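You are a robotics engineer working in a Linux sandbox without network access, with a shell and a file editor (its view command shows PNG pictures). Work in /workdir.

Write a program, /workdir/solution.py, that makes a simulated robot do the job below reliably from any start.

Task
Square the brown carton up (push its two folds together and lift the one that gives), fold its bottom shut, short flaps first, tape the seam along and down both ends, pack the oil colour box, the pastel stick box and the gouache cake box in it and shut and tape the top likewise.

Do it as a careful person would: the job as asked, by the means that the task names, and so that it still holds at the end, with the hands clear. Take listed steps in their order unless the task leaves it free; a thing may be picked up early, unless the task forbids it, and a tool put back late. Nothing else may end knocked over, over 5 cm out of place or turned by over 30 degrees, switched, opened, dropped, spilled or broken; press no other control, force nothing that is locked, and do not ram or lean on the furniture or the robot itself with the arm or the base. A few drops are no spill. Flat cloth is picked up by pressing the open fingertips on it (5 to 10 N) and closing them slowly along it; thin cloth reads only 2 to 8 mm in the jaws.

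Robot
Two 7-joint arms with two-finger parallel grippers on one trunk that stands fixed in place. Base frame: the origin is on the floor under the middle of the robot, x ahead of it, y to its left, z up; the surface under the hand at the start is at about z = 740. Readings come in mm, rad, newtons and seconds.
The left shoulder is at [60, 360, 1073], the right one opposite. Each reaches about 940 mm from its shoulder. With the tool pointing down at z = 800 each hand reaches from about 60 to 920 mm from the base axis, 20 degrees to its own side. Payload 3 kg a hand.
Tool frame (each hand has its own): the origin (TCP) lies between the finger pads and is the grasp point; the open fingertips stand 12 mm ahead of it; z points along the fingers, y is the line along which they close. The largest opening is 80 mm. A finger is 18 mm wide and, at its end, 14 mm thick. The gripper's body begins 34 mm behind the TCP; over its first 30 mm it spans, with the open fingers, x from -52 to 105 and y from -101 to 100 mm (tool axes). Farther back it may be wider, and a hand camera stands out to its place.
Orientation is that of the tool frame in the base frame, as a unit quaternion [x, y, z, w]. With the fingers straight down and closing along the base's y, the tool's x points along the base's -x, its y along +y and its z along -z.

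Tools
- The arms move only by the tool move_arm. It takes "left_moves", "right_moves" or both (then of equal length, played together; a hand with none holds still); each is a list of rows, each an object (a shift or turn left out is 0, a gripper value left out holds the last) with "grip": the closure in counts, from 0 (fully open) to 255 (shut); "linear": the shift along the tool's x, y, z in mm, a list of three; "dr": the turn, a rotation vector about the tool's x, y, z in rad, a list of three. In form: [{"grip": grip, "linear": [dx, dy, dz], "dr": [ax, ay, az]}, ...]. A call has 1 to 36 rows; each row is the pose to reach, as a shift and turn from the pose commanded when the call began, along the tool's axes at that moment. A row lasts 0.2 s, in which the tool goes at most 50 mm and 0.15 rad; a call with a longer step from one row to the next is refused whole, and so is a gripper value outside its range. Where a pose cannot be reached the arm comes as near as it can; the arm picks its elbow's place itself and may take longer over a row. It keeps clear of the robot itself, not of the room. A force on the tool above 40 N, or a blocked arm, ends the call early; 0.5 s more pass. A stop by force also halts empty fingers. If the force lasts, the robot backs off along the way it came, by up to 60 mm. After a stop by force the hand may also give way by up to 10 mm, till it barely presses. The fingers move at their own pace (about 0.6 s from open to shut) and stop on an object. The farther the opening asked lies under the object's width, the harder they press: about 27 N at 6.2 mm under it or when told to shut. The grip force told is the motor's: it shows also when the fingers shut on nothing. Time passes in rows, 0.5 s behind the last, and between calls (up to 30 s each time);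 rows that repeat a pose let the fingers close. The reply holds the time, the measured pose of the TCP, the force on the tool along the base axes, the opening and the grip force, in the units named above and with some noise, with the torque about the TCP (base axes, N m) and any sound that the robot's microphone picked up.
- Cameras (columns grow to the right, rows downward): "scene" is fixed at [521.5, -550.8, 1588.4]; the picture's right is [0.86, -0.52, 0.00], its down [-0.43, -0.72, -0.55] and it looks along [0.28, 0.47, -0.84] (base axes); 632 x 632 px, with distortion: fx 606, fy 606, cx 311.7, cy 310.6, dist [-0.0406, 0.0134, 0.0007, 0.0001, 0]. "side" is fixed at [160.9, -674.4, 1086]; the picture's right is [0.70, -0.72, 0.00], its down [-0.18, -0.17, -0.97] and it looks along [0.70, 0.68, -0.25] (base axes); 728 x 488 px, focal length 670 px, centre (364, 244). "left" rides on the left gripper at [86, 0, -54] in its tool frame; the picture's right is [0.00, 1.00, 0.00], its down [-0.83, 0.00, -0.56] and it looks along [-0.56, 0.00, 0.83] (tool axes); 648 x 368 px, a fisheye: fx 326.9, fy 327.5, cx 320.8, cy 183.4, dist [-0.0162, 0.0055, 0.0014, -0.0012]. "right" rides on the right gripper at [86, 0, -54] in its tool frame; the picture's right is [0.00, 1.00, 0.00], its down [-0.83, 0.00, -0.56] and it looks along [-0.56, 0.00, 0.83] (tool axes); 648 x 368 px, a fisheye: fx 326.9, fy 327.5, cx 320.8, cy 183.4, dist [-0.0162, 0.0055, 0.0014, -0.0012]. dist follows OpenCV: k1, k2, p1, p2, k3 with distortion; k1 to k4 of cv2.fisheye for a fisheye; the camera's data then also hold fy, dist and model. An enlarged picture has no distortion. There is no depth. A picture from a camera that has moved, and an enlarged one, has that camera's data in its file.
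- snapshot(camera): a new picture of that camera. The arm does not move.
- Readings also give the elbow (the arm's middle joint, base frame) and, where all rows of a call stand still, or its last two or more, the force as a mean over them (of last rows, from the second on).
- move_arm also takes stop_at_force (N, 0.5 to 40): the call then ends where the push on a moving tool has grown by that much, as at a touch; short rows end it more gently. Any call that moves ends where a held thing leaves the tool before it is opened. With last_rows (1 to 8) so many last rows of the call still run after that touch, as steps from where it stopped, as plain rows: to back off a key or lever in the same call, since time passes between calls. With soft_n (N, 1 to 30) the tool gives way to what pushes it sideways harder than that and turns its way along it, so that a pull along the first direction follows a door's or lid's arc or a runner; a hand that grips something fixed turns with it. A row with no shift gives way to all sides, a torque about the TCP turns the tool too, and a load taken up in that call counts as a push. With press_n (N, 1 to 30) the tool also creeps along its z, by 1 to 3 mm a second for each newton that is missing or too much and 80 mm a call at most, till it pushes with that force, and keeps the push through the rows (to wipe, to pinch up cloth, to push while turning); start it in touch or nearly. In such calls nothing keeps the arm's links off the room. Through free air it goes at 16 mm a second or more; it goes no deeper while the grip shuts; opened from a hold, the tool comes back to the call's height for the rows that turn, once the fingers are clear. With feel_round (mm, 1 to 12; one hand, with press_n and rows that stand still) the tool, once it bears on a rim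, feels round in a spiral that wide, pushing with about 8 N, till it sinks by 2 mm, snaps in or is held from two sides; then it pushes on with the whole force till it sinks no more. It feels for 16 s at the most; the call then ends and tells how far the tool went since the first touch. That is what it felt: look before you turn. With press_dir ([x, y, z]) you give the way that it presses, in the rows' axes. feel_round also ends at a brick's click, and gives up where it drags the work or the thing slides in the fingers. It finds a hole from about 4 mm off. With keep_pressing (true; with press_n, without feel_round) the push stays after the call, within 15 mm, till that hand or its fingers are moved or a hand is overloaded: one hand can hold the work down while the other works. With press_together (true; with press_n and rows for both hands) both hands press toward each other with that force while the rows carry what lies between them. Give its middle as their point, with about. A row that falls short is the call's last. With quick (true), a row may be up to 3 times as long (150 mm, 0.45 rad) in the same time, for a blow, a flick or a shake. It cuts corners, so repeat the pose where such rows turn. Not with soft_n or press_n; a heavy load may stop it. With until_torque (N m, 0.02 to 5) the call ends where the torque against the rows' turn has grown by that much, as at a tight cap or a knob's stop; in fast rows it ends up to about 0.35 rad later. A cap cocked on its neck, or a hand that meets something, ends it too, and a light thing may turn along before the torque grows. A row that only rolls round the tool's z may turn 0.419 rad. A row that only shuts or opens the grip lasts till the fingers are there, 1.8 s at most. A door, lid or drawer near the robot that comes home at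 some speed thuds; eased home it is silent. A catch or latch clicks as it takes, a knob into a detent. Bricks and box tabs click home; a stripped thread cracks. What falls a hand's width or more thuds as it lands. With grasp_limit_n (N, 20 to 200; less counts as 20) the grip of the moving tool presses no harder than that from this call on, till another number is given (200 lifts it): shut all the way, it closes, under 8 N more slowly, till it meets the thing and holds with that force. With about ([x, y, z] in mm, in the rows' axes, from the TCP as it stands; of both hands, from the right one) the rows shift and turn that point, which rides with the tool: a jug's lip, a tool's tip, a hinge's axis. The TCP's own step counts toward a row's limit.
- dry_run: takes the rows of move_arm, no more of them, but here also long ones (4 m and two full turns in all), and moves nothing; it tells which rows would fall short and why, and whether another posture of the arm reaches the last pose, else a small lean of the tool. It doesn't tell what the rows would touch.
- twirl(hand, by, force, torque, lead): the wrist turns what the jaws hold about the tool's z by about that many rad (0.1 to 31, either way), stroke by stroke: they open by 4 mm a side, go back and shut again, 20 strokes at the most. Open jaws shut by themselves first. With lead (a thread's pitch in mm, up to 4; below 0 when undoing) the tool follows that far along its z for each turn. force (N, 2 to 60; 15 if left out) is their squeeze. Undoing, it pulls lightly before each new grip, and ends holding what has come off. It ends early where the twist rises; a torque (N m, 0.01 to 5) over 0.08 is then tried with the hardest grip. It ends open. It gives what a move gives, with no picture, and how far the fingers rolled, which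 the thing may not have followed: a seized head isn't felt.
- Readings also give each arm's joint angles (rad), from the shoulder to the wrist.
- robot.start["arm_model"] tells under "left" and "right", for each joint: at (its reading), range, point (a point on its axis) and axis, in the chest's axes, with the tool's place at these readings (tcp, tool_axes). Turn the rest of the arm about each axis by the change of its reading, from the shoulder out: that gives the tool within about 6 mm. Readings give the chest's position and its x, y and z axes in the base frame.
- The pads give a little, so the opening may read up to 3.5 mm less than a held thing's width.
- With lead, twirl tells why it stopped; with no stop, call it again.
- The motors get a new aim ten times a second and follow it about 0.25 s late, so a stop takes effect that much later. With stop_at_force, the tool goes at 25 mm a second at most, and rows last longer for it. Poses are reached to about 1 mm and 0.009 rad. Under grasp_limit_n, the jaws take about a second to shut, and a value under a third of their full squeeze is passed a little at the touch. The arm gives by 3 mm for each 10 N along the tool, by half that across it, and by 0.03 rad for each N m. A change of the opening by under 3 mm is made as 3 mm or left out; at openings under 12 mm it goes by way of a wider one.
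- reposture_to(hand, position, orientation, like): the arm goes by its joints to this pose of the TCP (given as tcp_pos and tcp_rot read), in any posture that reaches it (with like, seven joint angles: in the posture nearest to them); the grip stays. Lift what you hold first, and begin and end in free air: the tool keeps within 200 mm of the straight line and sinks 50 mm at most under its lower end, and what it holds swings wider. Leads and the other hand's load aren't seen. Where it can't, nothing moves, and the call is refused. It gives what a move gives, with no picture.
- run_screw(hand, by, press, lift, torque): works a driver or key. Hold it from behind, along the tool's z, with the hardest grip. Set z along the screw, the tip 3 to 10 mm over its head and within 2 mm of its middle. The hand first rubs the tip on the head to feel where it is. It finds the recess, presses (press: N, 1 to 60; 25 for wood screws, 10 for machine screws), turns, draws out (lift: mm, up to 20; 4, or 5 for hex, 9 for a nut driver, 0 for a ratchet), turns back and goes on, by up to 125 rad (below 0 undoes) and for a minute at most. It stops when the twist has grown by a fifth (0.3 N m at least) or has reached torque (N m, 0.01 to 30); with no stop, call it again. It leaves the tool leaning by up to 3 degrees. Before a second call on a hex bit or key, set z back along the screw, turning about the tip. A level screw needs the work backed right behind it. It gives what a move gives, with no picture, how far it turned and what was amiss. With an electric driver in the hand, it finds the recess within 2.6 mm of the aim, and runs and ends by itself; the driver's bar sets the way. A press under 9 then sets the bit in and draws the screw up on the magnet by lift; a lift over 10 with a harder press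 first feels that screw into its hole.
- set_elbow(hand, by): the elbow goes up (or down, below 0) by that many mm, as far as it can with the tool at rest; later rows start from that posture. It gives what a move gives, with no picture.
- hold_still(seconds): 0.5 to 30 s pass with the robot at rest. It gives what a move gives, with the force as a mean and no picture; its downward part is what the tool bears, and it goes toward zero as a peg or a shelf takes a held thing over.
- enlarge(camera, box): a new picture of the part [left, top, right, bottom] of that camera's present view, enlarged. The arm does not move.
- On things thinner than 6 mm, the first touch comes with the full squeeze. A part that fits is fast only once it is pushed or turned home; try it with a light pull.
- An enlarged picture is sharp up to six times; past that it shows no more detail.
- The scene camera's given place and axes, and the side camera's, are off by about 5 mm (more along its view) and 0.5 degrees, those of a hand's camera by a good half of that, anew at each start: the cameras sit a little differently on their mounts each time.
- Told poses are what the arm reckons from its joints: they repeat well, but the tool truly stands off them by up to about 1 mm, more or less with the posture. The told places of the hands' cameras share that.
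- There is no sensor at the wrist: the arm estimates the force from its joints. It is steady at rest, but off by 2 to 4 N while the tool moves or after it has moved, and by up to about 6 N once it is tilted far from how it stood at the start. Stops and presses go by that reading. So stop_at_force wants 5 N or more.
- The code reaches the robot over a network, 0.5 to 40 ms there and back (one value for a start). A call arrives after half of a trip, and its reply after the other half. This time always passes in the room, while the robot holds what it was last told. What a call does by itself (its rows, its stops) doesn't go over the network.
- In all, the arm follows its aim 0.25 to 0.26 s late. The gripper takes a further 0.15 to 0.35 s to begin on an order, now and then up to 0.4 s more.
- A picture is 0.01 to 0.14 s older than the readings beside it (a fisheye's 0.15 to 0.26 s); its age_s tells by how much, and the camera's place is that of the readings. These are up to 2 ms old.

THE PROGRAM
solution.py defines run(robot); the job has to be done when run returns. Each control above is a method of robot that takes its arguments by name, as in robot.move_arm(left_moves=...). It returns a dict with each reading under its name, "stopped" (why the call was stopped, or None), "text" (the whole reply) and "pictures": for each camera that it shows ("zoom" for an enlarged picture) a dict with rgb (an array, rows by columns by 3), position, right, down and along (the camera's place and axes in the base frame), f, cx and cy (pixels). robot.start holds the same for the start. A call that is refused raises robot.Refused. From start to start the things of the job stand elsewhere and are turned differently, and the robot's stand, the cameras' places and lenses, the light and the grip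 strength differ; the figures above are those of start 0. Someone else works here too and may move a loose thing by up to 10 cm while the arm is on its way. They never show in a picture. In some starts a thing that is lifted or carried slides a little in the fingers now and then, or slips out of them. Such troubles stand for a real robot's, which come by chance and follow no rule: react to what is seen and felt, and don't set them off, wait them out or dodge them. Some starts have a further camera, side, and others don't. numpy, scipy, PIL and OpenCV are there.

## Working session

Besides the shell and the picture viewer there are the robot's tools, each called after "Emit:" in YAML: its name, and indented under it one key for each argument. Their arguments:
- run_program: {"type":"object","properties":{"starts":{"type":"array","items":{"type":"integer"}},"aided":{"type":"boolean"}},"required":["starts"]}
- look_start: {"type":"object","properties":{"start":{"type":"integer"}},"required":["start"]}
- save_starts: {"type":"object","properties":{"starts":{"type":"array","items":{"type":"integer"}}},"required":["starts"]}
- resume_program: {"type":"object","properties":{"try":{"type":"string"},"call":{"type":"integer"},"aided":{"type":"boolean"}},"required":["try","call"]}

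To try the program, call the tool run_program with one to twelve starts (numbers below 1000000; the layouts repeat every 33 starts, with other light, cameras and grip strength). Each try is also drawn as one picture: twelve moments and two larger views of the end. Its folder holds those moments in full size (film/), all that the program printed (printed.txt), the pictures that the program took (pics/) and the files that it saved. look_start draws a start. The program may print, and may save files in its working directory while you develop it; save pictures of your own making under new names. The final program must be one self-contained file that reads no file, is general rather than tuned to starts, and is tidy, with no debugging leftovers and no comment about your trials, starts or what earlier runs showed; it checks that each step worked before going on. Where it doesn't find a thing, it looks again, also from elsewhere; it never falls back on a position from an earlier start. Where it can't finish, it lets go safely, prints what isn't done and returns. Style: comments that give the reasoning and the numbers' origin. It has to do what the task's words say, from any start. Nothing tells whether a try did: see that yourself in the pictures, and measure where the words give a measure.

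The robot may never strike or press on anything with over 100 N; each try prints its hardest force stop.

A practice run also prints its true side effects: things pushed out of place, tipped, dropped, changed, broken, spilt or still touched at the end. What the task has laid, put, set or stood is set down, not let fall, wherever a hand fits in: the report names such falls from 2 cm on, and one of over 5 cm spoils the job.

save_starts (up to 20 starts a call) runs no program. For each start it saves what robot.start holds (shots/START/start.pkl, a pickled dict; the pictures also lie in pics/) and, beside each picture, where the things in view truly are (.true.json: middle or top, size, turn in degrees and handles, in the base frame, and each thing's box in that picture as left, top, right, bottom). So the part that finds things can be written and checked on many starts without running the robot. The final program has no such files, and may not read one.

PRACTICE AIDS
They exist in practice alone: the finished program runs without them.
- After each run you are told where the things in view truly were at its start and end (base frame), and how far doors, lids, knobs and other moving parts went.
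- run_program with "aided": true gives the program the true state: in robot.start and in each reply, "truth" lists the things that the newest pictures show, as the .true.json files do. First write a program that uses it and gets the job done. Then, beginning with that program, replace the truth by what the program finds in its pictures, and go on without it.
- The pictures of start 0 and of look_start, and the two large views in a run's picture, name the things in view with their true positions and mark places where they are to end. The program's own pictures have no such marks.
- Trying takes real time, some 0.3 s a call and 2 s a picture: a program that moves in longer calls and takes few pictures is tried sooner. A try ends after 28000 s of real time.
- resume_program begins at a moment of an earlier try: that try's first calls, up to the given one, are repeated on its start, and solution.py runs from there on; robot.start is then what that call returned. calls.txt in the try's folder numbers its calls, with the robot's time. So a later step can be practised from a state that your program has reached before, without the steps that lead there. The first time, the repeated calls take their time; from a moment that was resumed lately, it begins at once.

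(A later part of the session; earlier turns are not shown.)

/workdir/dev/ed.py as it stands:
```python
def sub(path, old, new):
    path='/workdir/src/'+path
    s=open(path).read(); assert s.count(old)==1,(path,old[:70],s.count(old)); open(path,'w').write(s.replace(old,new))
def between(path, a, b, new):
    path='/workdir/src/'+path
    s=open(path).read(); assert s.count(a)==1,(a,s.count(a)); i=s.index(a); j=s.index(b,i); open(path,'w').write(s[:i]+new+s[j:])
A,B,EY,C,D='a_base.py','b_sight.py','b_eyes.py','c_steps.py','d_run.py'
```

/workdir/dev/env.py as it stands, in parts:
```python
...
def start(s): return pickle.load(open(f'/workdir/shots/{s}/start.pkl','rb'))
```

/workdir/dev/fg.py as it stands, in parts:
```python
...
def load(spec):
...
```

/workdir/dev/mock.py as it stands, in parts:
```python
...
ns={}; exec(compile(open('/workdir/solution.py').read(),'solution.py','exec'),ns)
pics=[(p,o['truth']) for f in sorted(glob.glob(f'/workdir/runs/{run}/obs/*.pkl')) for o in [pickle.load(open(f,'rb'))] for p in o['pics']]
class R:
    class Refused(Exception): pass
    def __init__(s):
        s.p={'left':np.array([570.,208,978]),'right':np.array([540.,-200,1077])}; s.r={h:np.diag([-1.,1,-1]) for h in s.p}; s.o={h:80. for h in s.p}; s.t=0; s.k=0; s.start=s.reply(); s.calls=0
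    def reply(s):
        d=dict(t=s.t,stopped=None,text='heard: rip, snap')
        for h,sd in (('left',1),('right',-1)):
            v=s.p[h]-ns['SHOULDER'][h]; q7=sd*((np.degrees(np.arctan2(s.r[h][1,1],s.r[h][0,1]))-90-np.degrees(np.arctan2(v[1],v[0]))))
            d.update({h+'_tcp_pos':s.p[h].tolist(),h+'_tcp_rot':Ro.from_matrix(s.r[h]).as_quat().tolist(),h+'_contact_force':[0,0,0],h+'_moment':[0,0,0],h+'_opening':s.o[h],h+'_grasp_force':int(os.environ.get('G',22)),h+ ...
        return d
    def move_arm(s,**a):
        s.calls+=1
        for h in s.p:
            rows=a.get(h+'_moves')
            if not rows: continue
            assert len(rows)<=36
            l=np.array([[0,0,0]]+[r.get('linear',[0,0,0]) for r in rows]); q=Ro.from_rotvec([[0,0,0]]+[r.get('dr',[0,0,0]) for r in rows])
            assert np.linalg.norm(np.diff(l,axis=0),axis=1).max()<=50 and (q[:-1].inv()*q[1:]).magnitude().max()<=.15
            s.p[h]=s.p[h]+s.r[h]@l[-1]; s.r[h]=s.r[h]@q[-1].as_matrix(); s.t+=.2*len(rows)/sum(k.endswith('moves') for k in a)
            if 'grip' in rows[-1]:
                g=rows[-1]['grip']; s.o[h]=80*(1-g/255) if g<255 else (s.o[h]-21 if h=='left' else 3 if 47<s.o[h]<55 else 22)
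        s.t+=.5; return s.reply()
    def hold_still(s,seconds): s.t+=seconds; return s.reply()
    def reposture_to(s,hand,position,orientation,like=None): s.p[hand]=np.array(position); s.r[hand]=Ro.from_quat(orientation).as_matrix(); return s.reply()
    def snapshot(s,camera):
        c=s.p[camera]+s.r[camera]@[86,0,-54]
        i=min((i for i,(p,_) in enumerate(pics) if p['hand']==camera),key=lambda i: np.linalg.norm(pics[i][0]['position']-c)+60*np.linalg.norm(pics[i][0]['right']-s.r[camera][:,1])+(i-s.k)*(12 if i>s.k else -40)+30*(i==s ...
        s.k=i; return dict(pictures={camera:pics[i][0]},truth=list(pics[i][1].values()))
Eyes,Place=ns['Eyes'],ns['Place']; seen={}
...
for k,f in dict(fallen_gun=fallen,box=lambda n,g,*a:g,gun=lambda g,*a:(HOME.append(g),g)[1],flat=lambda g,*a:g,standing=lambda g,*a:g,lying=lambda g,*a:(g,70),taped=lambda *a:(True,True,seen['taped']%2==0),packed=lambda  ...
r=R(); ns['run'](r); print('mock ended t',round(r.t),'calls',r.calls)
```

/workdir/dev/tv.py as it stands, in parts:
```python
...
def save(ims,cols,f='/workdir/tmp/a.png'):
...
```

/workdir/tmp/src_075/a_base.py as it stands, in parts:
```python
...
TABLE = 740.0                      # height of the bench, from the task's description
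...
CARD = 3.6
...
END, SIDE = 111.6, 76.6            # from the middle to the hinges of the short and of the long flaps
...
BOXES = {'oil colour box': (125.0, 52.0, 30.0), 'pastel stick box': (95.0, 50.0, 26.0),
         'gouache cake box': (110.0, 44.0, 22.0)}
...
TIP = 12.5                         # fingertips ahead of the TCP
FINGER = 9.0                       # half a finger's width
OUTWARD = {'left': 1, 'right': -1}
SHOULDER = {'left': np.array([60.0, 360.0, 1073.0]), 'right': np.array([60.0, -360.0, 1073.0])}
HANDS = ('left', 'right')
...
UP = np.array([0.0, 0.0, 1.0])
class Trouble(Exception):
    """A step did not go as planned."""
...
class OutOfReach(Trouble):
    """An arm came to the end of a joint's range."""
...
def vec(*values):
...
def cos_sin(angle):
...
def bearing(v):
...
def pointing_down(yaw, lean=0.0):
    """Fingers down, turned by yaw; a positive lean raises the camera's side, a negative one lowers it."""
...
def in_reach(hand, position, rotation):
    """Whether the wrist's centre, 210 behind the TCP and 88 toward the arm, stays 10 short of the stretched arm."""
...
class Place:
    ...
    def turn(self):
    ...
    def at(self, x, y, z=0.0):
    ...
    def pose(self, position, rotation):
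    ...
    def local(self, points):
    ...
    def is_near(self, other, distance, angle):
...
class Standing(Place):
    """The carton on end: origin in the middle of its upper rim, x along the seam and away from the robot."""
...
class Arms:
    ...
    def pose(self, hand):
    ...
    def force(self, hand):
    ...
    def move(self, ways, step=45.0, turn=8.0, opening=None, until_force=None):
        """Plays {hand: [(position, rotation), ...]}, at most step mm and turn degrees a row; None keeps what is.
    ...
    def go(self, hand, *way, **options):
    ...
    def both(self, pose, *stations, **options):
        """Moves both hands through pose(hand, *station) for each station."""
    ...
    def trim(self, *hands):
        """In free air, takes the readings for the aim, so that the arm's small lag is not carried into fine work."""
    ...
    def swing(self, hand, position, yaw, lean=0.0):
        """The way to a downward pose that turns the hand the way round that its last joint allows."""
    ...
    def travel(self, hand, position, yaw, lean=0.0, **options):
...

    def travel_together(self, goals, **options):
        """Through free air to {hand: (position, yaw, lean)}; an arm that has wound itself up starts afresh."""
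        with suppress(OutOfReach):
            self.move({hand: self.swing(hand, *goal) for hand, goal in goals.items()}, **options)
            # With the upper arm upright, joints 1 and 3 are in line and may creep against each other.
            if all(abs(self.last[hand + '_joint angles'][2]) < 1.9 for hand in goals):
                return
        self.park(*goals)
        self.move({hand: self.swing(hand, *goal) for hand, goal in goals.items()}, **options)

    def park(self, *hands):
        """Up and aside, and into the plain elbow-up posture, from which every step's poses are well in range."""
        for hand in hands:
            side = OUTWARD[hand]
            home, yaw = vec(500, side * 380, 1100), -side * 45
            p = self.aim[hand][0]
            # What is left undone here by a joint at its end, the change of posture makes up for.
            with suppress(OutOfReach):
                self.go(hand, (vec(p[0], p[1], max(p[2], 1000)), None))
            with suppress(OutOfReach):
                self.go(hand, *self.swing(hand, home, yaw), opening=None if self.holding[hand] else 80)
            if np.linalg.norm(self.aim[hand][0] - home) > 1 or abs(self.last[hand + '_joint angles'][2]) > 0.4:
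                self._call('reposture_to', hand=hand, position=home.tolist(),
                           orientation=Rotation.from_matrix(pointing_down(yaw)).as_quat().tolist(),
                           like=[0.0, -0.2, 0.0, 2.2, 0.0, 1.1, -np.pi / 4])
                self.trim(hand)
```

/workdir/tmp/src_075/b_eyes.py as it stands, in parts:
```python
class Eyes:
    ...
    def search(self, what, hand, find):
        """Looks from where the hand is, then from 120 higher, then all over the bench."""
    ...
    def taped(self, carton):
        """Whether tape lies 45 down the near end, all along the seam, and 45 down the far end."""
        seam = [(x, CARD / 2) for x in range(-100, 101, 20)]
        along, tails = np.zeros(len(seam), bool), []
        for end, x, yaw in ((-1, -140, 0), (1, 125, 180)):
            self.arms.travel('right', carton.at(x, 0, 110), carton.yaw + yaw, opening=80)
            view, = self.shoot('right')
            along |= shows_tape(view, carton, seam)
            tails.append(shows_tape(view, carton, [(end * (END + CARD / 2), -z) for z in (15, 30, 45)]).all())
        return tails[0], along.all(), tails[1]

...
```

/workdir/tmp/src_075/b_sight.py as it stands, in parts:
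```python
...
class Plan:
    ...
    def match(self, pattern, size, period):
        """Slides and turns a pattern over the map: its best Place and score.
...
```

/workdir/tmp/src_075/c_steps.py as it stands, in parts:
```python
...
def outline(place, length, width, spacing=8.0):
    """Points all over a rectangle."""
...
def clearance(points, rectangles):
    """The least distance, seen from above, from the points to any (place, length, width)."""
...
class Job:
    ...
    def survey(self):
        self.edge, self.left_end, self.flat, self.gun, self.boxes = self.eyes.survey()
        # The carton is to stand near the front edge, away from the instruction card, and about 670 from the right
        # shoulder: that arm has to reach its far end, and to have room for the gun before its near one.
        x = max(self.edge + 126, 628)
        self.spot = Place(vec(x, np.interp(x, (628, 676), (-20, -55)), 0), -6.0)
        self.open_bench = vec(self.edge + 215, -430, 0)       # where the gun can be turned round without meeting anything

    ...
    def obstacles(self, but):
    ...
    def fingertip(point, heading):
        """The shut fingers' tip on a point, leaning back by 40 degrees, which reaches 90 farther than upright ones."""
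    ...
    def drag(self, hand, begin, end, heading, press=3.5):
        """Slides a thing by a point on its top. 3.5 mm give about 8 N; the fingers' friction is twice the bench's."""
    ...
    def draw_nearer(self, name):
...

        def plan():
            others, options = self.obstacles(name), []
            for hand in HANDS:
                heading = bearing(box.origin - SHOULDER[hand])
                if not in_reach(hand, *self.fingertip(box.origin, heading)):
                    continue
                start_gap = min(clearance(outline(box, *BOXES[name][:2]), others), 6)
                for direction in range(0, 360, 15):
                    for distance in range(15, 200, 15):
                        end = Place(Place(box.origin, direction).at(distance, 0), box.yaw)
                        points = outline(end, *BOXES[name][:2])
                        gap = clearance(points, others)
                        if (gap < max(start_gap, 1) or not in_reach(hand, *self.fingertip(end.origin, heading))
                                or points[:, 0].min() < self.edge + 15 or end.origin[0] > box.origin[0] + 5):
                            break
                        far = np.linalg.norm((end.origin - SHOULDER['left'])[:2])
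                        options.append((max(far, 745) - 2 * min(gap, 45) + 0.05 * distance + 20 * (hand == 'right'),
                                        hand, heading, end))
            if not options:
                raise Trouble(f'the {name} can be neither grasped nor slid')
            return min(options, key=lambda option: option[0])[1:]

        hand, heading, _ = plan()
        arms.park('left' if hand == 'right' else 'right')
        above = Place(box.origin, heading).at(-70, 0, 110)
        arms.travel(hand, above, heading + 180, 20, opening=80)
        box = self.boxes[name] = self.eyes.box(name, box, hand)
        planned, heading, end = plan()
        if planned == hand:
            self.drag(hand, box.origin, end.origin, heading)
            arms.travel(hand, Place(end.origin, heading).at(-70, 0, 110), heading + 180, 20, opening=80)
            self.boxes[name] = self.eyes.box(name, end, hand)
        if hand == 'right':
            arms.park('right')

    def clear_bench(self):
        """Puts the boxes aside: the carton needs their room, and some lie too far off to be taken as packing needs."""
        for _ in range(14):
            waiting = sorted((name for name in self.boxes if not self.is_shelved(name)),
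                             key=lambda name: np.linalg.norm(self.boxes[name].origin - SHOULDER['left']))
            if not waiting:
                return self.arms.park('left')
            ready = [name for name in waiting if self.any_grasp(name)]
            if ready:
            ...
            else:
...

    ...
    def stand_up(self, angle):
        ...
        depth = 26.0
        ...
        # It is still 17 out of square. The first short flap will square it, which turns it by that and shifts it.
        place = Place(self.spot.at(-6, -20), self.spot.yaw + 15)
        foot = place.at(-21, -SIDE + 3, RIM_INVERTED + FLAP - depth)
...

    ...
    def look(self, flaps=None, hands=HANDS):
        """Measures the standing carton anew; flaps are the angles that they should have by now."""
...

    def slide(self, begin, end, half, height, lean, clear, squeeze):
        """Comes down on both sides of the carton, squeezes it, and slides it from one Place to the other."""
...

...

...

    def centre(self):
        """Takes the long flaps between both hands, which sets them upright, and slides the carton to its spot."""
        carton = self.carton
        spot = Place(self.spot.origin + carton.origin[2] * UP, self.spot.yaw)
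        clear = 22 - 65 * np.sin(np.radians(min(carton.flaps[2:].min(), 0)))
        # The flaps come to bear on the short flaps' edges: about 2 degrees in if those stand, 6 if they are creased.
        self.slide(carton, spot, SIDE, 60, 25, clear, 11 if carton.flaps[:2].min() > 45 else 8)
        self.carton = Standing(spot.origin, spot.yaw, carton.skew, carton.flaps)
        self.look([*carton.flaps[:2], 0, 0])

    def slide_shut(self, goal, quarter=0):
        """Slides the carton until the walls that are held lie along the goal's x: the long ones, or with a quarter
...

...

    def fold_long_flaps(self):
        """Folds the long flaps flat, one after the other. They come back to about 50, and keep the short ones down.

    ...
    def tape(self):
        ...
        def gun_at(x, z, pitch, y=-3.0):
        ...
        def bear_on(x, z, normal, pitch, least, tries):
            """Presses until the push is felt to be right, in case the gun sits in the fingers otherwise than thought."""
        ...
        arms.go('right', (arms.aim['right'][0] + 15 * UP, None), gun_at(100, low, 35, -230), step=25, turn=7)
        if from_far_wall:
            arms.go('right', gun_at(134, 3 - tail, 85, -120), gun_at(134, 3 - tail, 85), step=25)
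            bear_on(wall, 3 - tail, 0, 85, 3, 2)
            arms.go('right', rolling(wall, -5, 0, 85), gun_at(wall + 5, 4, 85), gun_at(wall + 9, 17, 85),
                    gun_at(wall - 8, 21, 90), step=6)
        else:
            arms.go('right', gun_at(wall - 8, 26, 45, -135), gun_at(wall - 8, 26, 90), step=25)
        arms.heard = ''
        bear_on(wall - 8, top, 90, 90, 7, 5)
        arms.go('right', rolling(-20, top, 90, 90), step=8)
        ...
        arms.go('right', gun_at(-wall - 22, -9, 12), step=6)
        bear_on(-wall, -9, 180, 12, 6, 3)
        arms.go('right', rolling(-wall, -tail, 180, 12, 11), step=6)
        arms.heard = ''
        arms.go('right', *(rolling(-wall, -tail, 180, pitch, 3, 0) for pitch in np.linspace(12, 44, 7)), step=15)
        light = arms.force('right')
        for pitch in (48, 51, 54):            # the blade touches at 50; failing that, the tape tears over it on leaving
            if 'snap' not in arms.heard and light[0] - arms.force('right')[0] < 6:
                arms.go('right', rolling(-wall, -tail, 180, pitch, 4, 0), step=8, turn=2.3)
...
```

```bash
cd /workdir && cat > tmp/t4.py <<'E'
exec(open('/workdir/src/a_base.py').read())
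import json,glob,pickle
def stretch(hand,position,rotation):
    w=position-210*rotation[:,2]-SHOULDER[hand]; a=w@rotation[:,2]; return np.hypot(a,np.sqrt(w@w-a*a)-88)
def tip(point,heading,lean):
    r=pointing_down(heading+180,lean); return point-TIP*r[:,2]+FINGER*r[:,0],r
rows=[]
for s in range(33):
    T={}
    for f in glob.glob(f'/workdir/shots/{s}/pics/*.true.json'):
        j=json.load(open(f)); T.update({t['name']:t for t in (j if isinstance(j,list) else j['things'])})
    for n in BOXES:
        if n in T:
            c=vec(*T[n]['centre'][:2],TABLE+BOXES[n][2])
            rows.append((min(stretch(h,*tip(c,bearing(c-SHOULDER[h]),40)) for h in HANDS),min(stretch(h,*tip(c,bearing(c-SHOULDER[h]),46)) for h in HANDS),s,n[:3],c[:2],T[n]['yaw']))
for r in sorted(rows,key=lambda r:-r[0])[:6]: print(round(r[0]),round(r[1]),*r[2:])
for p,yaw,lean in (((764.6,-50.7,1019.5),174,-8),((771,-35.9,848),174,-8),((793.4,-68.4,1021),174,0),((775.4,-35.7,1023),174,0),((815,-70,971),174,10),((825,-70,971),174,12)):
    print(p,round(stretch('right',vec(*p),pointing_down(yaw,lean))))
E
python3 tmp/t4.py; for s in 201 202 204 205 208 210 211 213 214; do echo -n "$s: "; dev/lg 075:$s "taped\[|== (turn_round|tumble|tape|draw|put_in|back)" 60 70 | sed -E 's/ # //; s/np\.//g; s/_//g; s/ERR//; s/== //; s/ at t=[0-9.]+//; s/[0-9]+ taped\[2\]//; s/True/T/g; s/False/F/g' | paste -sd' ' | cut -c1-420; done
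```

```text
706 701 9 gou [897.  79.] -66.0
702 697 0 gou [904. 115.] 130.0
691 686 4 gou [866.  40.] -47.0
687 683 30 gou [861. -38.] -52.0
676 672 17 gou [867.  87.] -114.0
666 662 14 gou [ 878. -162.] 97.0
(764.6, -50.7, 1019.5) 727
(771, -35.9, 848) 719
(793.4, -68.4, 1021) 719
(775.4, -35.7, 1023) 716
(815, -70, 971) 696
(825, -70, 971) 698
201: tape  (T, T, T)   putin putin putin putin tape  (T, T, T)  
202: tape  (T, T, F)   turnround tape  (T, T, T)   putin putin putin tape  (T, T, F)   turnround tape  (T, T, T)  
204: tape  (T, T, T)   putin putin putin tape  (T, T, T)  
205: tape  (T, T, F)   turnround tape  (T, T, T)   putin putin putin putin tape  (T, T, F)   turnround tape  (T, T, T)  
208: tape  (T, T, F)   turnround tape  (T, T, T)   putin putin putin tape  (T, T, F)   turnround tape  (T, T, T)  
210: tape  (T, T, T)   putin putin putin tape  (T, T, T)  
211: tape  (T, T, F)   turnround tape  (T, T, T)   putin putin putin tape  (T, T, F)   turnround tape  (F, T, T)   tape  (T, T, T)  
213: tape  (T, T, F)   turnround tape  (T, T, T)   putin putin putin tape  (T, T, F)   turnround backoff  (F, T, T)   tape  (F, T, T)   tape  (F, T, T)   tape  (T, T, T)  
214: tape  (T, T, F)   turnround tape  (T, T, T)   putin putin putin tape  (T, T, F)   turnround tape  (T, T, T)  
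```

```bash
cd /workdir && ls runs/075_start213/obs | grep taped | paste -sd' '; ls runs/075_start211/obs | grep taped | paste -sd' '; dev/lg 075:213 "." 3000 300 | awk '/== tape/{n++} n==3' | grep -E "tape:|bear_on" | sed -E 's/C\[([0-9 -]+)\].* t [^ ]+ [^ ]+ [^ ]+ [^ ]+/C[\1]/' | cut -c1-150
```

```text
025_taped.pkl 032_taped.pkl 054_taped.pkl 059_taped.pkl 063_taped.pkl 067_taped.pkl 071_taped.pkl
021_taped.pkl 028_taped.pkl 050_taped.pkl 057_taped.pkl 061_taped.pkl
1003.0 shut_and_tape:1647 L[593.8 123.5 1093.8]F[-1.3 -1.9 -1.2]o79.7g0m67 C[622 -96 790]
1005.3 shut_and_tape:1647 L[500.6 380.7 1100.3]F[-1.7 -1.7 -2.7]o79.7g0m41 C[622 -96 790]
1102.2 shut_and_tape:1647 L[577.5 125.4 1092.8]F[-1.5 -1.3 -1.4]o79.7g0m64 C[636 55 790]
1104.7 shut_and_tape:1647 L[500.3 380.7 1099.7]F[-1.4 -1. -3.]o79.7g0m41 C[636 55 790]
1127.1 tape:1597 R[560.3 -154.9 1093.3]F[-0.8 -0.7 -0.2]o79.9g0m58 C[636 55 790]
1129.6 tape:1597 R[500.2 -379.3 1099.8]F[-1.1 -0.3 0.2]o79.9g0m41 C[636 55 790]
1144.6 tape:1600 R[671.8 -592.4 864.4]F[2.3 -1.2 -4.8]o22.0g25m48 C[636 55 790]
1148.3 tape:1602 R[576.8 -246.8 900.5]F[3.3 -1.5 -2.7]o22.0g25m50 C[636 55 790]
1151.9 tape:1609 R[770.3 -43.4 1043.7]F[2.6 -1.2 -4.4]o22.0g25m51 C[636 55 790]
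1153.3 tape:1611 R[771.8 -43.2 1028.6]F[2.1 -0.9 -4.]o22.0g25m50 C[636 55 790]
1154.0 tape:1611 R[772.4 -43.7 1026.6]F[3.2 -0.9 -1.7]o22.0g25m49 C[636 55 790] heard: rip
1154.8 tape:1611 R[773.1 -44.5 1024.7]F[5.7 -1.1 -1.1]o22.0g25m49 C[636 55 790]
1155.5 tape:1611 R[773.4 -44.3 1023.4]F[6.8 -1.6 -1.3]o22.0g25m49 C[636 55 790]
1156.3 tape:1611 R[773.6 -44.1 1023.2]F[6.4 -1.2 2.3]o22.0g25m49 C[636 55 790]
1160.2 tape:1612 R[644.9 -26.4 1027.2]F[4.3 -2.2 13.]o33.6g25m63 C[636 55 790]
1161.0 tape:1616 L[527.2 -12. 876.7]F[0.1 -2.4 -2.]o45.6g0m27 C[636 55 790]
1164.7 tape:1617 L[637.7 35.1 864.3]F[-2.7 -1.7 -0.7]o1.3g0m26 C[636 55 790]
1165.9 tape:1619 L[637.5 33.9 853.9]F[-3.1 -1.1 10.9]o1.3g1m25 C[636 55 790]
1169.0 tape:1620 R[550.1 -15.2 1028.5]F[4. -3.6 5.]o35.1g25m46 C[636 55 790] heard: snap, rip
1171.6 tape:1621 R[337. 11.9 913.3]F[-0.2 -0.5 -0.6]o22.0g25m20 C[636 55 790] heard: rip
1174.1 tape:1623 L[664.2 -33.9 865.]F[-2.1 -0.5 -1.2]o79.9g0m42 C[637 55 790]
1175.7 tape:1624 L[664. -34.4 851.6]F[-7. 3.2 15.6]o79.9g0m41 C[637 55 790]
1176.8 tape:1625 R[337.9 13.1 899.6]F[-2.4 0. 4.2]o23.0g25m21 C[638 54 790]
1178.2 tape:1626 R[354.3 10.3 902.9]F[2.7 -1.4 2.3]o23.2g25m23 C[640 54 790]
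1179.1 tape:1626 R[359.3 9.4 903.]F[1.5 -1.8 1.3]o23.2g25m23 C[640 54 790]
1180.0 tape:1626 R[364.8 8.9 902.1]F[3. -1.8 1.4]o23.2g25m24 C[640 54 790]
1182.6 tape:1627 R[368.2 8.5 848.4]F[1.8 -1.1 4.3]o30.0g25m30 C[640 54 790] heard: rip
1185.8 tape:1629 R[418.5 3.7 917.6]F[-16.9 -0.1 12.9]o34.6g25m31 C[640 54 790] heard: rip
1186.7 tape:1633 R[424.3 4.2 925.8]F[-28.3 0.5 20.5]o34.6g25m31 C[640 54 790] heard: rip
1187.9 tape:1634 R[407.1 3.5 917.6]F[4.4 -0.7 10.1]o35.6g25m29 C[640 54 790] heard: rip
1190.4 tape:1635 L[654.8 168.1 970.6]F[-1.4 -1.3 -2.5]o79.9g0m60 C[640 54 790]
1193.8 tape:1637 R[544.3 -212.7 951.1]F[2.3 -1. -3.3]o23.2g25m41 C[640 54 790] heard: rip, snap
```

```bash
cd /workdir && cat > dev/tp.py <<'E'
# tp.py run start... : one line per tape pass: force x/z and opening of the right hand at each call while it holds the gun
import sys,re,glob
for s in sys.argv[2:]:
    out=[]
    for l in open(glob.glob(f'/workdir/runs/{sys.argv[1]}_start{s}/log.txt')[0]):
        m=re.match(r'([\d.]+) (tape|bear_on):(\d+) .*?R\[([^\]]*)\]F\[([^\]]*)\]o([\d.]+)g(\d+)',l)
        if m and float(m[6])<60:
            f=list(map(float,m[5].split())); h=''.join(c for c,w in (('r','rip'),('S','snap'),('!','thud')) if w in l.split('heard')[-1] and 'heard' in l)
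            o=float(m[6]); out.append(f"{f[0]:.0f}/{f[2]:.0f}"+(f"o{o:.0f}" if o>23.6 else '')+h); g=m[7]
        if 'taped[' in l and out:
            print(s,'g'+g,' '.join(out[2:]),''.join(w[0] for w in re.findall('True|False',l))); out=[]
E
python3 dev/tp.py 075 202 205 208 211 213 214 215 217 201 204 210
```

```text
202 g27 -1/-5 -0/1r 0/5 2/2r 0/-6r 1/-5 1/-5 -4/-5r -8/-4 -6/-3r -3/-6 -4/-4S -0/-5 -0/-3 TTF
202 g27 2/-6 2/1r 1/4r 2/-5r 1/-4 -1/-6 -8/-4r -5/-5r -1/-4 -2/-6S -1/-5 -0/-4 TTT
202 g27 -1/-3 -0/4r 2/7r -0/-4r -0/-4 1/-3 -4/-4r -7/-4 -4/-4rS -2/-4 -2/-6S 1/-4 -0/-4 TTF
202 g28 -2/-5 0/-2r 2/-1 4/1 4/2 4/3 3/14o30r -3/-5r 1/-4 2/-4 -9/-4r -4/-1rS 0/-4r -10/-1 1/-4 -1/-3S TTT
205 g33 3/-6 3/-2r 3/3 4/2r 2/-7r 3/-7 3/-8 -1/-7 -4/-6r -0/-8r 1/-8 -0/-6S 2/-8 2/-7 TTF
205 g33 3/-7 3/-5 5/-2r 5/-3 6/-5 8/-3 5/18o32r 2/10o32r 1/-7r -3/-6r -9/-6r -10/-6o24 -6/-6o24r -4/-5 -12/-1 2/-8 2/-8S TTT
205 g33 2/-8 3/-0r 4/1r 2/-7r 2/-7 2/-7 -0/-6r -4/-7 -3/-7rS -0/-8 -2/-7S 3/-7 2/-6 TTF
205 g33 2/-9 2/-6 3/-1r 3/-0r 2/-8r 2/-7 2/-7 -4/-8r -8/-7 -4/-6rS -1/-8 -2/-8S 2/-9 2/-8 TTT
208 g27 -1/-6 1/11r 0/7 2/7r 0/-6r 0/-5 -2/-6r -8/-6 -7/-6o24 -7/-5o24 -7/-6o24r -7/-4o24 -13/2o24 -20/9o24 1/-6 -0/-6S TTF
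208 g27 -1/-6 -0/3r 1/2r 1/-7r -1/-5 -0/-6 -4/-7r -8/-6 -5/-4r -1/-7 -3/-7S 0/-5 -0/-5 TTT
208 g27 -1/-7 2/-0r 3/-1 3/-0 4/0 3/2 3/14o32r 2/6o31r -1/-7r -1/-5 -9/-5r -6/-5rS -1/-6 -8/-3 0/-6 -1/-7S TTF
208 g28 -1/-6 0/2r 2/4r 0/-7r 1/-6 -0/-6 -6/-7r -8/-6 -7/-5rS -3/-7 -5/-5S -0/-6 -0/-6 TTT
211 g23 1/-6 3/-2r 3/3 2/4r 1/-6r 1/-7 2/-6 -4/-6r -3/-7r -0/-8 -1/-8S 3/-6 2/-5 TTF
211 g23 2/-7 2/-2r 2/2 2/1r 1/-7r 1/-7 1/-6 -6/-7r -4/-6r 0/-6 -2/-8S 2/-6 2/-7 TTT
211 g23 2/-8 2/2r 4/2r 1/-8r 3/-7 2/-7 1/-7 -3/-7r -6/-7 -4/-6rS 0/-7 -2/-7S 2/-6 1/-7 TTF
211 g23 1/-8 2/2 2/1 1/-7 3/-6 0/-6 -2/-8 -6/-6 -2/-6 -2/-7 -8/-4 2/-7 1/-7 FTT
211 g24 2/-8 2/-2r 2/1 3/3r 2/-7r 1/-7 2/-7 -1/-8 -4/-8r -5/-6 -3/-6rS 0/-7 -0/-8S 2/-8 2/-8 TTT
213 g25 3/-4 3/1r 4/6 5/6r 4/-3r 3/-3 4/-3 -3/-2r -1/-3r 3/-4 1/-3S 3/-4 3/-4 TTF
213 g25 4/-3 4/-4 4/3r 4/5 4/8r 4/-4r 3/-4 3/-2 -5/-3r -1/-5r 2/-4 1/-3S 4/-4 2/-4 TTT
213 g25 4/-4 4/-2r 6/2 6/2 7/4 6/15o30r 1/-6r 3/-4 2/-3 -6/-3r -2/-3rS 3/-4 -3/-2 -8/2 3/-4 3/-2S TTF
213 g25 3/-4 2/-4 3/-2r 6/-1 7/-1 6/2 4/13o34 4/5o35rS -0/-1r -2/4 3/2 2/1 3/1 2/4o30r -17/13o35r -28/20o35r 4/10o36r 2/-3rS FTT
213 g25 2/-4 3/-1r 6/-1 6/0 7/2 7/4 5/14o33 5/4o35S 2/-3 -1/-3 -5/-3o24 -6/-4o24 -5/-2o25 -10/3o25 -10/2o24 -14/6o25 -12/7o26 -18/13o26 2/-3 3/-3 FTT
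213 g25 3/-4 2/-3 4/2r 5/2 6/2 7/1 4/13o34 5/3o35rS 3/-3rS -2/-3r -5/-3o24r -5/-3o24 -5/-3o25 -10/4o25rS -8/2o24 -13/6o24 -13/8o24 -17/14o25 2/-4 2/-3S TTT
214 g23 4/-5 2/2r 2/3r 2/-5r 3/-4 3/-3 -3/-4r -4/-4 -6/-4r 1/-4 -2/-3S 2/-3 1/-1 TTF
214 g23 2/-4 4/4r 4/5r 4/-4r 2/-2 1/-4 -6/-3r -2/-4r -0/-5 -3/-3S 4/-4 2/-5 TTT
214 g23 2/-6 5/4r 4/4r 2/-3r 4/-4 2/-2 -1/-4 -4/-4r -3/-4rS -1/-6 -0/-3S 1/-4 3/-5 TTF
214 g22 2/-3 6/-0r 7/0 7/4 7/4 7/5 5/11o34 5/1o34rS 2/-3r -2/-3 -7/-3o24r -6/-3o24 -6/-3o25 -8/2o25rS -7/-2o24 -12/3o25 -17/9o25 2/-3o25 2/-4S TTT
215 g29 2/-4 2/1r 2/4 3/6r 1/-4r 2/-3 0/-4 -6/-3r -5/-3r -2/-4 -4/-5S -0/-5 0/-3 TTF
217 g42 -2/-3 8/-3 -2/-3r -2/9r 1/13r -2/-2r -1/0 -3/2 -10/-1r -5/1r -4/-4 -8/-3S 1/-2 -3/-3 
201 g38 -3/-2 5/-4 -2/-4r -3/5r 0/6r -2/-3r -1/-2 -2/-2 -7/-3r -10/-2 -7/-0r -5/-3 -6/-3S -2/-2 -3/-3 TTT
201 g38 -2/-4 4/-3r -2/-4rS -3/11r 0/11r -1/-4r -1/-3 -1/-2 -11/-3r -7/-1rS -4/-3 -7/-4S -1/-4 -3/-3 TTT
204 g34 2/-8 6/-6 -1/-8r -1/-1r 3/-1r -1/-8r 2/-8 -1/-7 -3/-7 -7/-8r -5/-6r -1/-8 -4/-9S 1/-6 -0/-7 TTT
204 g34 -2/-8 6/-10r -1/-7rS 1/-0r -0/2 0/3r -0/-10r -2/-5 -1/-5 -8/-7r -6/-8rS -4/-9 -9/-7S 1/-6 -1/-7 TTT
210 g38 4/-3 11/-4 2/-4r 4/-3 4/4r 5/4r 3/-4r 4/-4 3/-5 -7/-4r -4/-4r 1/-4 -2/-3S 5/-4 4/-3 TTT
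210 g38 2/-3 9/-4r 4/-5rS 3/-1 4/3r 5/3r 3/-5r 4/-4 5/-4 -5/-3r -4/-2rS 1/-4 0/-4S 3/-5 4/-4 TTT
```

```bash
cd /workdir && python3 - <<'E'
exec(open('/workdir/dev/ed.py').read())
# tape: start farther from the far edge, judge the blade's push from free air
sub(C,'''        if from_far_wall:
            arms.go('right', gun_at(134''','''        begin = wall - (12 if from_far_wall else 21)       # in a weak grip the roller may hang 15 off its place
        if from_far_wall:
            arms.go('right', gun_at(134''')
sub(C,"gun_at(wall - 8, 21, 90), step=6)","gun_at(begin, 21, 90), step=6)")
sub(C,"gun_at(wall - 8, 26, 45, -135), gun_at(wall - 8, 26, 90), step=25)","gun_at(begin, 26, 45, -135), gun_at(begin, 26, 90), step=25)")
sub(C,"bear_on(wall - 8, top, 90, 90, 7, 5)","bear_on(begin, top, 90, 90, 7, 4)")
sub(C,'''        bear_on(-wall, -9, 180, 12, 6, 3)
''','''        free = arms.force('right')
        bear_on(-wall, -9, 180, 12, 6, 3)
''')
sub(C,"        light = arms.force('right')\n","")
sub(C,"light[0] - arms.force('right')[0] < 6:","free[0] - arms.force('right')[0] < 8:")
# the look at the tape
sub(EY,'''        for end, x, yaw in ((-1, -140, 0), (1, 125, 180)):
            self.arms.travel('right', carton.at(x, 0, 110), carton.yaw + yaw, opening=80)''','''        for end, x, z, yaw, lean in ((-1, -140, 110, 0, 0), (1, 115, 65, 180, 8)):       # the far end is just in reach
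            self.arms.travel('right', carton.at(x, 0, z), carton.yaw + yaw, lean, opening=80)''')
# sliding
between(C,'''    def slide(self, begin''','''    def centre(self)''','''    def slide(self, way, half, height, lean, clear, squeeze):
        """Comes down on both sides of the carton, squeezes it, and slides it from Place to Place along the way."""
        arms, begin, end = self.arms, way[0], way[-1]

        def pusher(hand, place, out, above=0.0):
            rotation = pointing_down(-90 * OUTWARD[hand], -lean)
            corner = vec(0, OUTWARD[hand] * (half + CARD / 2 + out), self.carton.origin[2] - place.origin[2] + height + above)
            return place.pose(corner - TIP * rotation[:, 2] + FINGER * rotation[:, 0], rotation)

        arms.travel_together({hand: (pusher(hand, begin, clear, 90)[0], begin.yaw - 90 * OUTWARD[hand], -lean)
                              for hand in HANDS}, opening=80)
        arms.trim(*HANDS)
        arms.both(pusher, (begin, clear, 45), step=25)
        if arms.both(pusher, (begin, clear), step=10, until_force=12):
            raise Trouble('the fingers came down on the carton, not beside it')
        arms.both(pusher, (begin, 0), (begin, -squeeze), step=6)
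        stations = [Place(a.origin + (b.origin - a.origin) * k, a.yaw + (b.yaw - a.yaw) * k) for a, b in zip(way, way[1:])
                    for k in np.linspace(0, 1, int(abs(b.yaw - a.yaw) / 5) + 2)[1:]]
        arms.both(pusher, *((place, -squeeze) for place in stations), step=12)
        arms.both(pusher, (end, 15), step=8)
        arms.both(pusher, (end, 25, 70))

''')
sub(C,'''        spot = Place(self.spot.origin + carton.origin[2] * UP, self.spot.yaw)
''','')
sub(C,'''        self.slide(carton, spot, SIDE, 60, 25, clear, 11 if carton.flaps[:2].min() > 45 else 8)
        self.carton = Standing(spot.origin, spot.yaw, carton.skew, carton.flaps)
''','''        self.slide([carton, self.spot], SIDE, 60, 25, clear, 11 if carton.flaps[:2].min() > 45 else 8)
        self.carton = Standing(self.spot.origin + carton.origin[2] * UP, self.spot.yaw, carton.skew, carton.flaps)
''')
between(C,'''    def slide_shut(self, goal''','''    def fold_long_flaps''','''    def slide_shut(self, *way, by_ends=False):
        """Slides the carton by its walls, so that the two that are held come to lie along each Place's x in turn."""
        carton, goal = self.carton, way[-1]
        # 3.5 mm give about 7 N, twice what the packed carton weighs.
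        self.slide([Place(carton.origin, carton.yaw - 90 * by_ends), *way], END if by_ends else SIDE, -25, 8, 18, 3.5)
        self.carton = Standing(vec(*goal.origin[:2], carton.origin[2]), goal.yaw - 90 * by_ends, carton.skew, carton.flaps)
        self.look()

    def slide_to_spot(self):
        """The walls slip along between the fingers, so to come nearer or go farther the carton is slid aslant."""
        carton, spot = self.carton, self.spot
        (ahead, aside, _), slant = spot.local(carton.origin), carton.yaw - spot.yaw
        if abs(ahead) > 20 or abs(slant) > 30:
            slant = slant if abs(slant) > 30 else 40
            turned = Place(carton.origin, spot.yaw + slant)
            across = turned.at(0, np.clip(ahead / cos_sin(slant)[1], -90, 90))
            self.slide_shut(turned, Place(across, turned.yaw), Place(across, spot.yaw), spot)
        elif abs(aside) > 12 or abs(slant) > 5:
            self.slide_shut(spot)

    def turn_round(self):
        """Turns the shut carton until its far end is the near one, in two strokes of up to 90 degrees."""
        pivot = Place(vec(max(self.edge + 135, 620), self.spot.origin[1], 0), 45.0)       # its corners swing 137 out
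        self.slide_shut(pivot)
        self.slide_shut(pivot, by_ends=True)

''')
# boxes at the end of the reach are pressed at their nearest corner
between(C,'''        def plan():''','''    def clear_bench''','''        def plan():
            others, options, size = self.obstacles(name), [], BOXES[name][:2]
            for hand in HANDS:
                heading = bearing(box.origin - SHOULDER[hand])
                # The finger goes on its middle if it can, else as near to its nearest corner as the finger's width lets it.
                corner = box.turn @ (np.sign(box.local(SHOULDER[hand])) * vec(size[0] / 2 - 18, size[1] / 2 - 13, 0))
                offset = 0 * corner if in_reach(hand, *self.fingertip(box.origin, heading)) else corner
                if not in_reach(hand, *self.fingertip(box.origin + offset, heading)):
                    continue
                start_gap = min(clearance(outline(box, *size), others), 6)
                for direction in range(0, 360, 15):
                    for distance in range(15, 200, 15):
                        end = Place(Place(box.origin, direction).at(distance, 0), box.yaw)
                        points = outline(end, *size)
                        gap = clearance(points, others)
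                        if (gap < max(start_gap, 1) or not in_reach(hand, *self.fingertip(end.origin + offset, heading))
                                or points[:, 0].min() < self.edge + 15 or end.origin[0] > box.origin[0] + 5):
                            break
                        far = np.linalg.norm((end.origin - SHOULDER['left'])[:2])
                        options.append((max(far, 745) - 2 * min(gap, 45) + 0.05 * distance + 20 * (hand == 'right'),
                                        hand, heading, offset, end))
            if not options:
                raise Trouble(f'the {name} can be neither grasped nor slid')
            return min(options, key=lambda option: option[0])[1:]

        hand, heading, offset, _ = plan()
        arms.park('left' if hand == 'right' else 'right')
        arms.travel(hand, Place(box.origin + offset, heading).at(-80, 0, 110), heading + 180, 20, opening=80)
        box = self.boxes[name] = self.eyes.box(name, box, hand)
        planned, heading, offset, end = plan()
        if planned == hand:
            self.drag(hand, box.origin + offset, end.origin + offset, heading)
            arms.travel(hand, Place(end.origin + offset, heading).at(-80, 0, 110), heading + 180, 20, opening=80)
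            self.boxes[name] = self.eyes.box(name, end, hand)
        if hand == 'right':
            arms.park('right')

''')
s=open('/workdir/dev/mock.py').read()
s=s.replace('''            s.p[h]=s.p[h]+s.r[h]@l[-1];''','''            f=sys._getframe(1)
            while f.f_back and not isinstance(f.f_locals.get('self'),(ns['Job'],ns['Eyes'])): f=f.f_back
            for li,qi in zip(l[1:],q[1:].as_matrix()):
                z=(s.r[h]@qi)[:,2]; w=s.p[h]+s.r[h]@li-210*z-ns['SHOULDER'][h]; al=w@z; st=np.hypot(al,np.sqrt(w@w-al*al)-88)
                key=(h,f.f_code.co_name,f.f_lineno,f.f_back.f_code.co_name); REACH[key]=max(REACH.get(key,0),st)
            s.p[h]=s.p[h]+s.r[h]@l[-1];''')
s=s.replace("class R:","REACH={}\nclass R:")
s=s.replace("r=R(); ns['run'](r);","""if 'E' in os.environ:
    sv0=Eyes.survey; e=int(os.environ['E'])
    def sv(self):
        a=list(sv0(self)); a[0]=e; a[3]=Place(ns['vec'](e+204,int(os.environ.get('GY',-616)),769),10); return a
    Eyes.survey=sv
DX=int(os.environ.get('DX',0)); st0=Eyes.standing; job=[]; in0=ns['Job'].survey
ns['Job'].survey=lambda self:(job.append(self),in0(self))[1]
def st(self,g,*a):
    g=st0(self,g,*a); return ns['Standing'](ns['vec'](job[0].spot.origin[0]+DX,*g.origin[1:]),g.yaw,g.skew,g.flaps) if DX else g
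Eyes.standing=st
r=R(); ns['run'](r); print(*[f'{k} {v:.0f}' for k,v in sorted(REACH.items(),key=lambda kv:-kv[1]) if v>700][:12],sep='\\n');""")
open('/workdir/dev/mock.py','w').write(s)
E
dev/m && E=550 DX=18 timeout 500 python3 dev/mock.py 063_start18 | tail -16;  E=550 DX=26 G=42 timeout 500 python3 dev/mock.py 063_start18 | tail -16
```

```text
The carton is packed, shut and taped.
('left', 'slide', 1326, 'slide_shut') 734
('left', 'slide', 1329, 'slide_shut') 730
('left', 'slide', 1330, 'slide_shut') 726
('right', 'crease_short_flap', 1288, 'f') 724
('left', 'slide', 1332, 'slide_shut') 721
('right', 'crease_short_flap', 1290, 'f') 721
('left', 'put_in', 1732, 'f') 719
('right', 'crease_short_flap', 1291, 'f') 716
('left', 'put_in', 1749, 'f') 715
('right', 'tape', 1604, 'f') 714
('right', 'return_gun', 1549, 'tape') 714
('left', 'put_in', 1743, 'f') 711
mock ended t 842 calls 453
The carton is packed, shut and taped.
('left', 'slide', 1326, 'slide_shut') 741
('left', 'slide', 1329, 'slide_shut') 737
('left', 'slide', 1330, 'slide_shut') 734
('right', 'crease_short_flap', 1288, 'f') 731
('left', 'slide', 1332, 'slide_shut') 728
('right', 'crease_short_flap', 1290, 'f') 728
('left', 'put_in', 1732, 'f') 725
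('right', 'crease_short_flap', 1291, 'f') 724
('left', 'put_in', 1749, 'f') 722
('left', 'put_in', 1743, 'f') 717
('left', 'release', 1034, 'put_in') 717
('left', 'release', 1036, 'put_in') 717
mock ended t 920 calls 494
```

```bash
cd /workdir && for s in 201 202 204 205 208 210 211 213 214 215 217; do python3 - $s <<'E'
import sys,re
s=sys.argv[1]; L=open(f'/workdir/runs/075_start{s}/log.txt').read().split('\n'); out=[]; x=None
for l in L:
    m=re.search(r'survey\[\d+\] \(\(np.float64\(([\d.]+)',l)
    if m: edge=float(m[1]); sx=max(edge+126,628); out.append(f'e{edge:.0f}')
    m=re.search(r'standing\[\d\] \[\s*([-\d.]+)\s+([-\d.]+)',l)
    if m: x=float(m[1]); out.append(f'{x-sx:.0f}')
    m=re.search(r'== (erect|centre|fold_long|tape|turn_round|turn_over|pack)',l)
    if m: out.append({'erect':'E','centre':'C','fold_long':'L','tape':'T','turn_round':'R','turn_over':'O','pack':'P'}[m[1]])
print(s,' '.join(out)[:230])
E
done
```

```text
201 e452 -10 E -13 -14 -13 -14 -4 C -1 L -1 T -1 -2 O -3 -3 -3 -4 -3 -4 C P -4 -5 -5 -6 -7 C -6 L -5 T -6
202 e503 -8 E -9 -10 -11 -13 -4 C 3 L 4 T 3 16 -8 R -5 0 T -4 -3 O -2 -3 -2 -3 -4 C P -5 -6 -7 -8 -10 C -9 L -8 T -10 -1 -15 R -2 2 T -1
204 e551 -7 E -10 -9 -8 -9 -3 C -2 L -2 T -2 -1 O -1 -1 -2 -1 -2 C P -1 -3 -2 -5 -4 C -3 L -2 T -1
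205 e452 -8 E -11 -12 -10 -10 -1 C -2 L -4 T -2 3 14 R -8 -6 T -7 3 O 3 3 3 3 3 3 C P 2 2 2 1 2 C 3 L 3 T 4 4 -27 R -15 -12 T -13
208 e503 -10 E -11 -11 -9 -10 -12 C -7 L -7 T -4 12 12 R 7 7 T 8 1 O 1 1 1 1 1 C P -1 -1 -1 -4 -4 C -4 L -2 T -3 3 -16 R -2 1 T 0
210 e452 -6 E -8 -9 -9 -10 -9 C -6 L -6 T -5 2 O 1 1 1 1 2 C P 2 1 2 1 0 C 1 L 2 T 2
211 e500 -10 E -14 -14 -13 -14 -5 C -4 L -4 T -2 2 -5 R -8 -8 T -6 -2 O -2 -2 -2 -2 -2 C P -2 -3 -2 -2 -2 C -1 L -1 T 0 1 -18 R -4 -4 T -3 -2 T -2
213 e452 -7 E -8 -9 -7 -8 -0 C -0 L -0 T 1 5 -13 R -8 -7 T -7 4 O 3 4 3 3 4 C P 3 3 4 2 -0 C 0 L 1 T 2 -1 -31 R -16 -1 3 T 3 7 T 7 11 T 15
214 e503 -6 E -11 -11 -9 -10 -3 C -5 L -5 T -5 5 20 R 9 9 T 8 2 O 1 1 2 2 2 C P 1 1 2 -1 -3 C -3 L -2 T -2 2 13 R 11 14 T 13
215 e503 -9 E -11 -12 -13 -14 -12 C -6 L -4 T -6 8 27 R 22 22 22 22 22 22 22 22
217 e551 -8 E -9 -10 -8 -8 -2 C 0 L -2 T -0 0 0 -0 0 0 -0 -1
```

```bash
cd /workdir && python3 - <<'E'
exec(open('/workdir/dev/ed.py').read())
between(A,'''    def travel_together''','''    def park''','''    def travel_together(self, goals, **options):
        """Through free air to {hand: (position, yaw, lean)}, or to where a stretched arm ends just short of that."""
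        for afresh in (False, True):
            if afresh:
                self.park(*goals)
            with suppress(OutOfReach):
                self.move({hand: self.swing(hand, *goal) for hand, goal in goals.items()}, **options)
            # With the upper arm upright, joints 1 and 3 are in line and may wind themselves up against each other.
            if all(Place(self.aim[hand][0], self.yaw(hand)).is_near(Place(position, yaw), 25, 10)
                   and abs(self.aim[hand][0][2] - position[2]) < 25
                   and (afresh or abs(self.last[hand + '_joint angles'][2]) < 1.9)
                   for hand, (position, yaw, _) in goals.items()):
                return
        raise OutOfReach('a pose was out of reach')

''')
sub(C,"x = max(self.edge + 126, 628)","x = max(self.edge + 123, 628)")
sub(C,"np.interp(x, (628, 676), (-20, -55))","np.interp(x, (628, 673), (-20, -52))")
sub(C,'''        if abs(ahead) > 20 or abs(slant) > 30:
            slant = slant if abs(slant) > 30 else 40''','''        if not -20 < ahead < min(20, 685 - spot.origin[0]) or abs(slant) > 25:       # farther, its far end is out of reach
            slant = slant if abs(slant) > 25 else 40''')
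sub(C,'''        pivot = Place(vec(max(self.edge + 135, 620), self.spot.origin[1], 0), 45.0)       # its corners swing 137 out
''','''        pivot = Place(self.spot.at(-8, 0), 52.0)       # in this slant both arms reach their ends of it equally well
''')
sub(C,"place = Place(self.spot.at(-6, -20), self.spot.yaw + 15)","place = Place(self.spot.at(-3, -20), self.spot.yaw + 15)")
E
grep -n "lean0\|def yaw" src/a_base.py | head; dev/m && E=550 timeout 500 python3 dev/mock.py 063_start18 | tail -16; dev/m "" dev/x2.py; E=500 G=42 timeout 500 python3 dev/mock.py 063_start18 | tail -8; dev/m
```

```text
236:    def yaw(self, hand):
245:        yaw0, lean0 = self.yaw(hand), np.degrees(np.arcsin(r0[2, 0]))
247:        return [(p0 + (position - p0) * k, pointing_down(yaw0 + (yaw - yaw0) * k, lean0 + (lean - lean0) * k))
The carton is packed, shut and taped.
('right', 'tape', 1609, 'f') 714
('right', 'return_gun', 1554, 'tape') 714
('left', 'put_in', 1737, 'f') 701
('right', 'crease_short_flap', 1293, 'f') 701
mock ended t 839 calls 452
recovered at 485
recovered at 632
recovered at 777
recovered at 917
recovered at 1060
('right', 'drag', 1085, 'fetch_gun') 722
('right', 'drag', 1082, 'fetch_gun') 718
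mock ended t 1060 calls 551
```

```bash
cd /workdir && python3 - <<'E'
import pickle,glob
from PIL import Image, ImageDraw
ims=[]
for s in (201,202,204,205,208,210,211,213,214):
    f=sorted(glob.glob(f'/workdir/runs/075_start{s}/obs/*taped*'))[-1]; o=pickle.load(open(f,'rb'))
    for q in o['pics']:
        i=Image.fromarray(q['rgb']).crop((174,0,474,330)).resize((240,264),Image.LANCZOS); ImageDraw.Draw(i).text((3,3),str(s),fill=(255,255,0)); ims.append(i)
W=Image.new('RGB',(6*240,3*264))
for k,i in enumerate(ims): W.paste(i,(k%6*240,k//6*264))
W.save('tmp/a.png')
E
```

```text
(no output)
```

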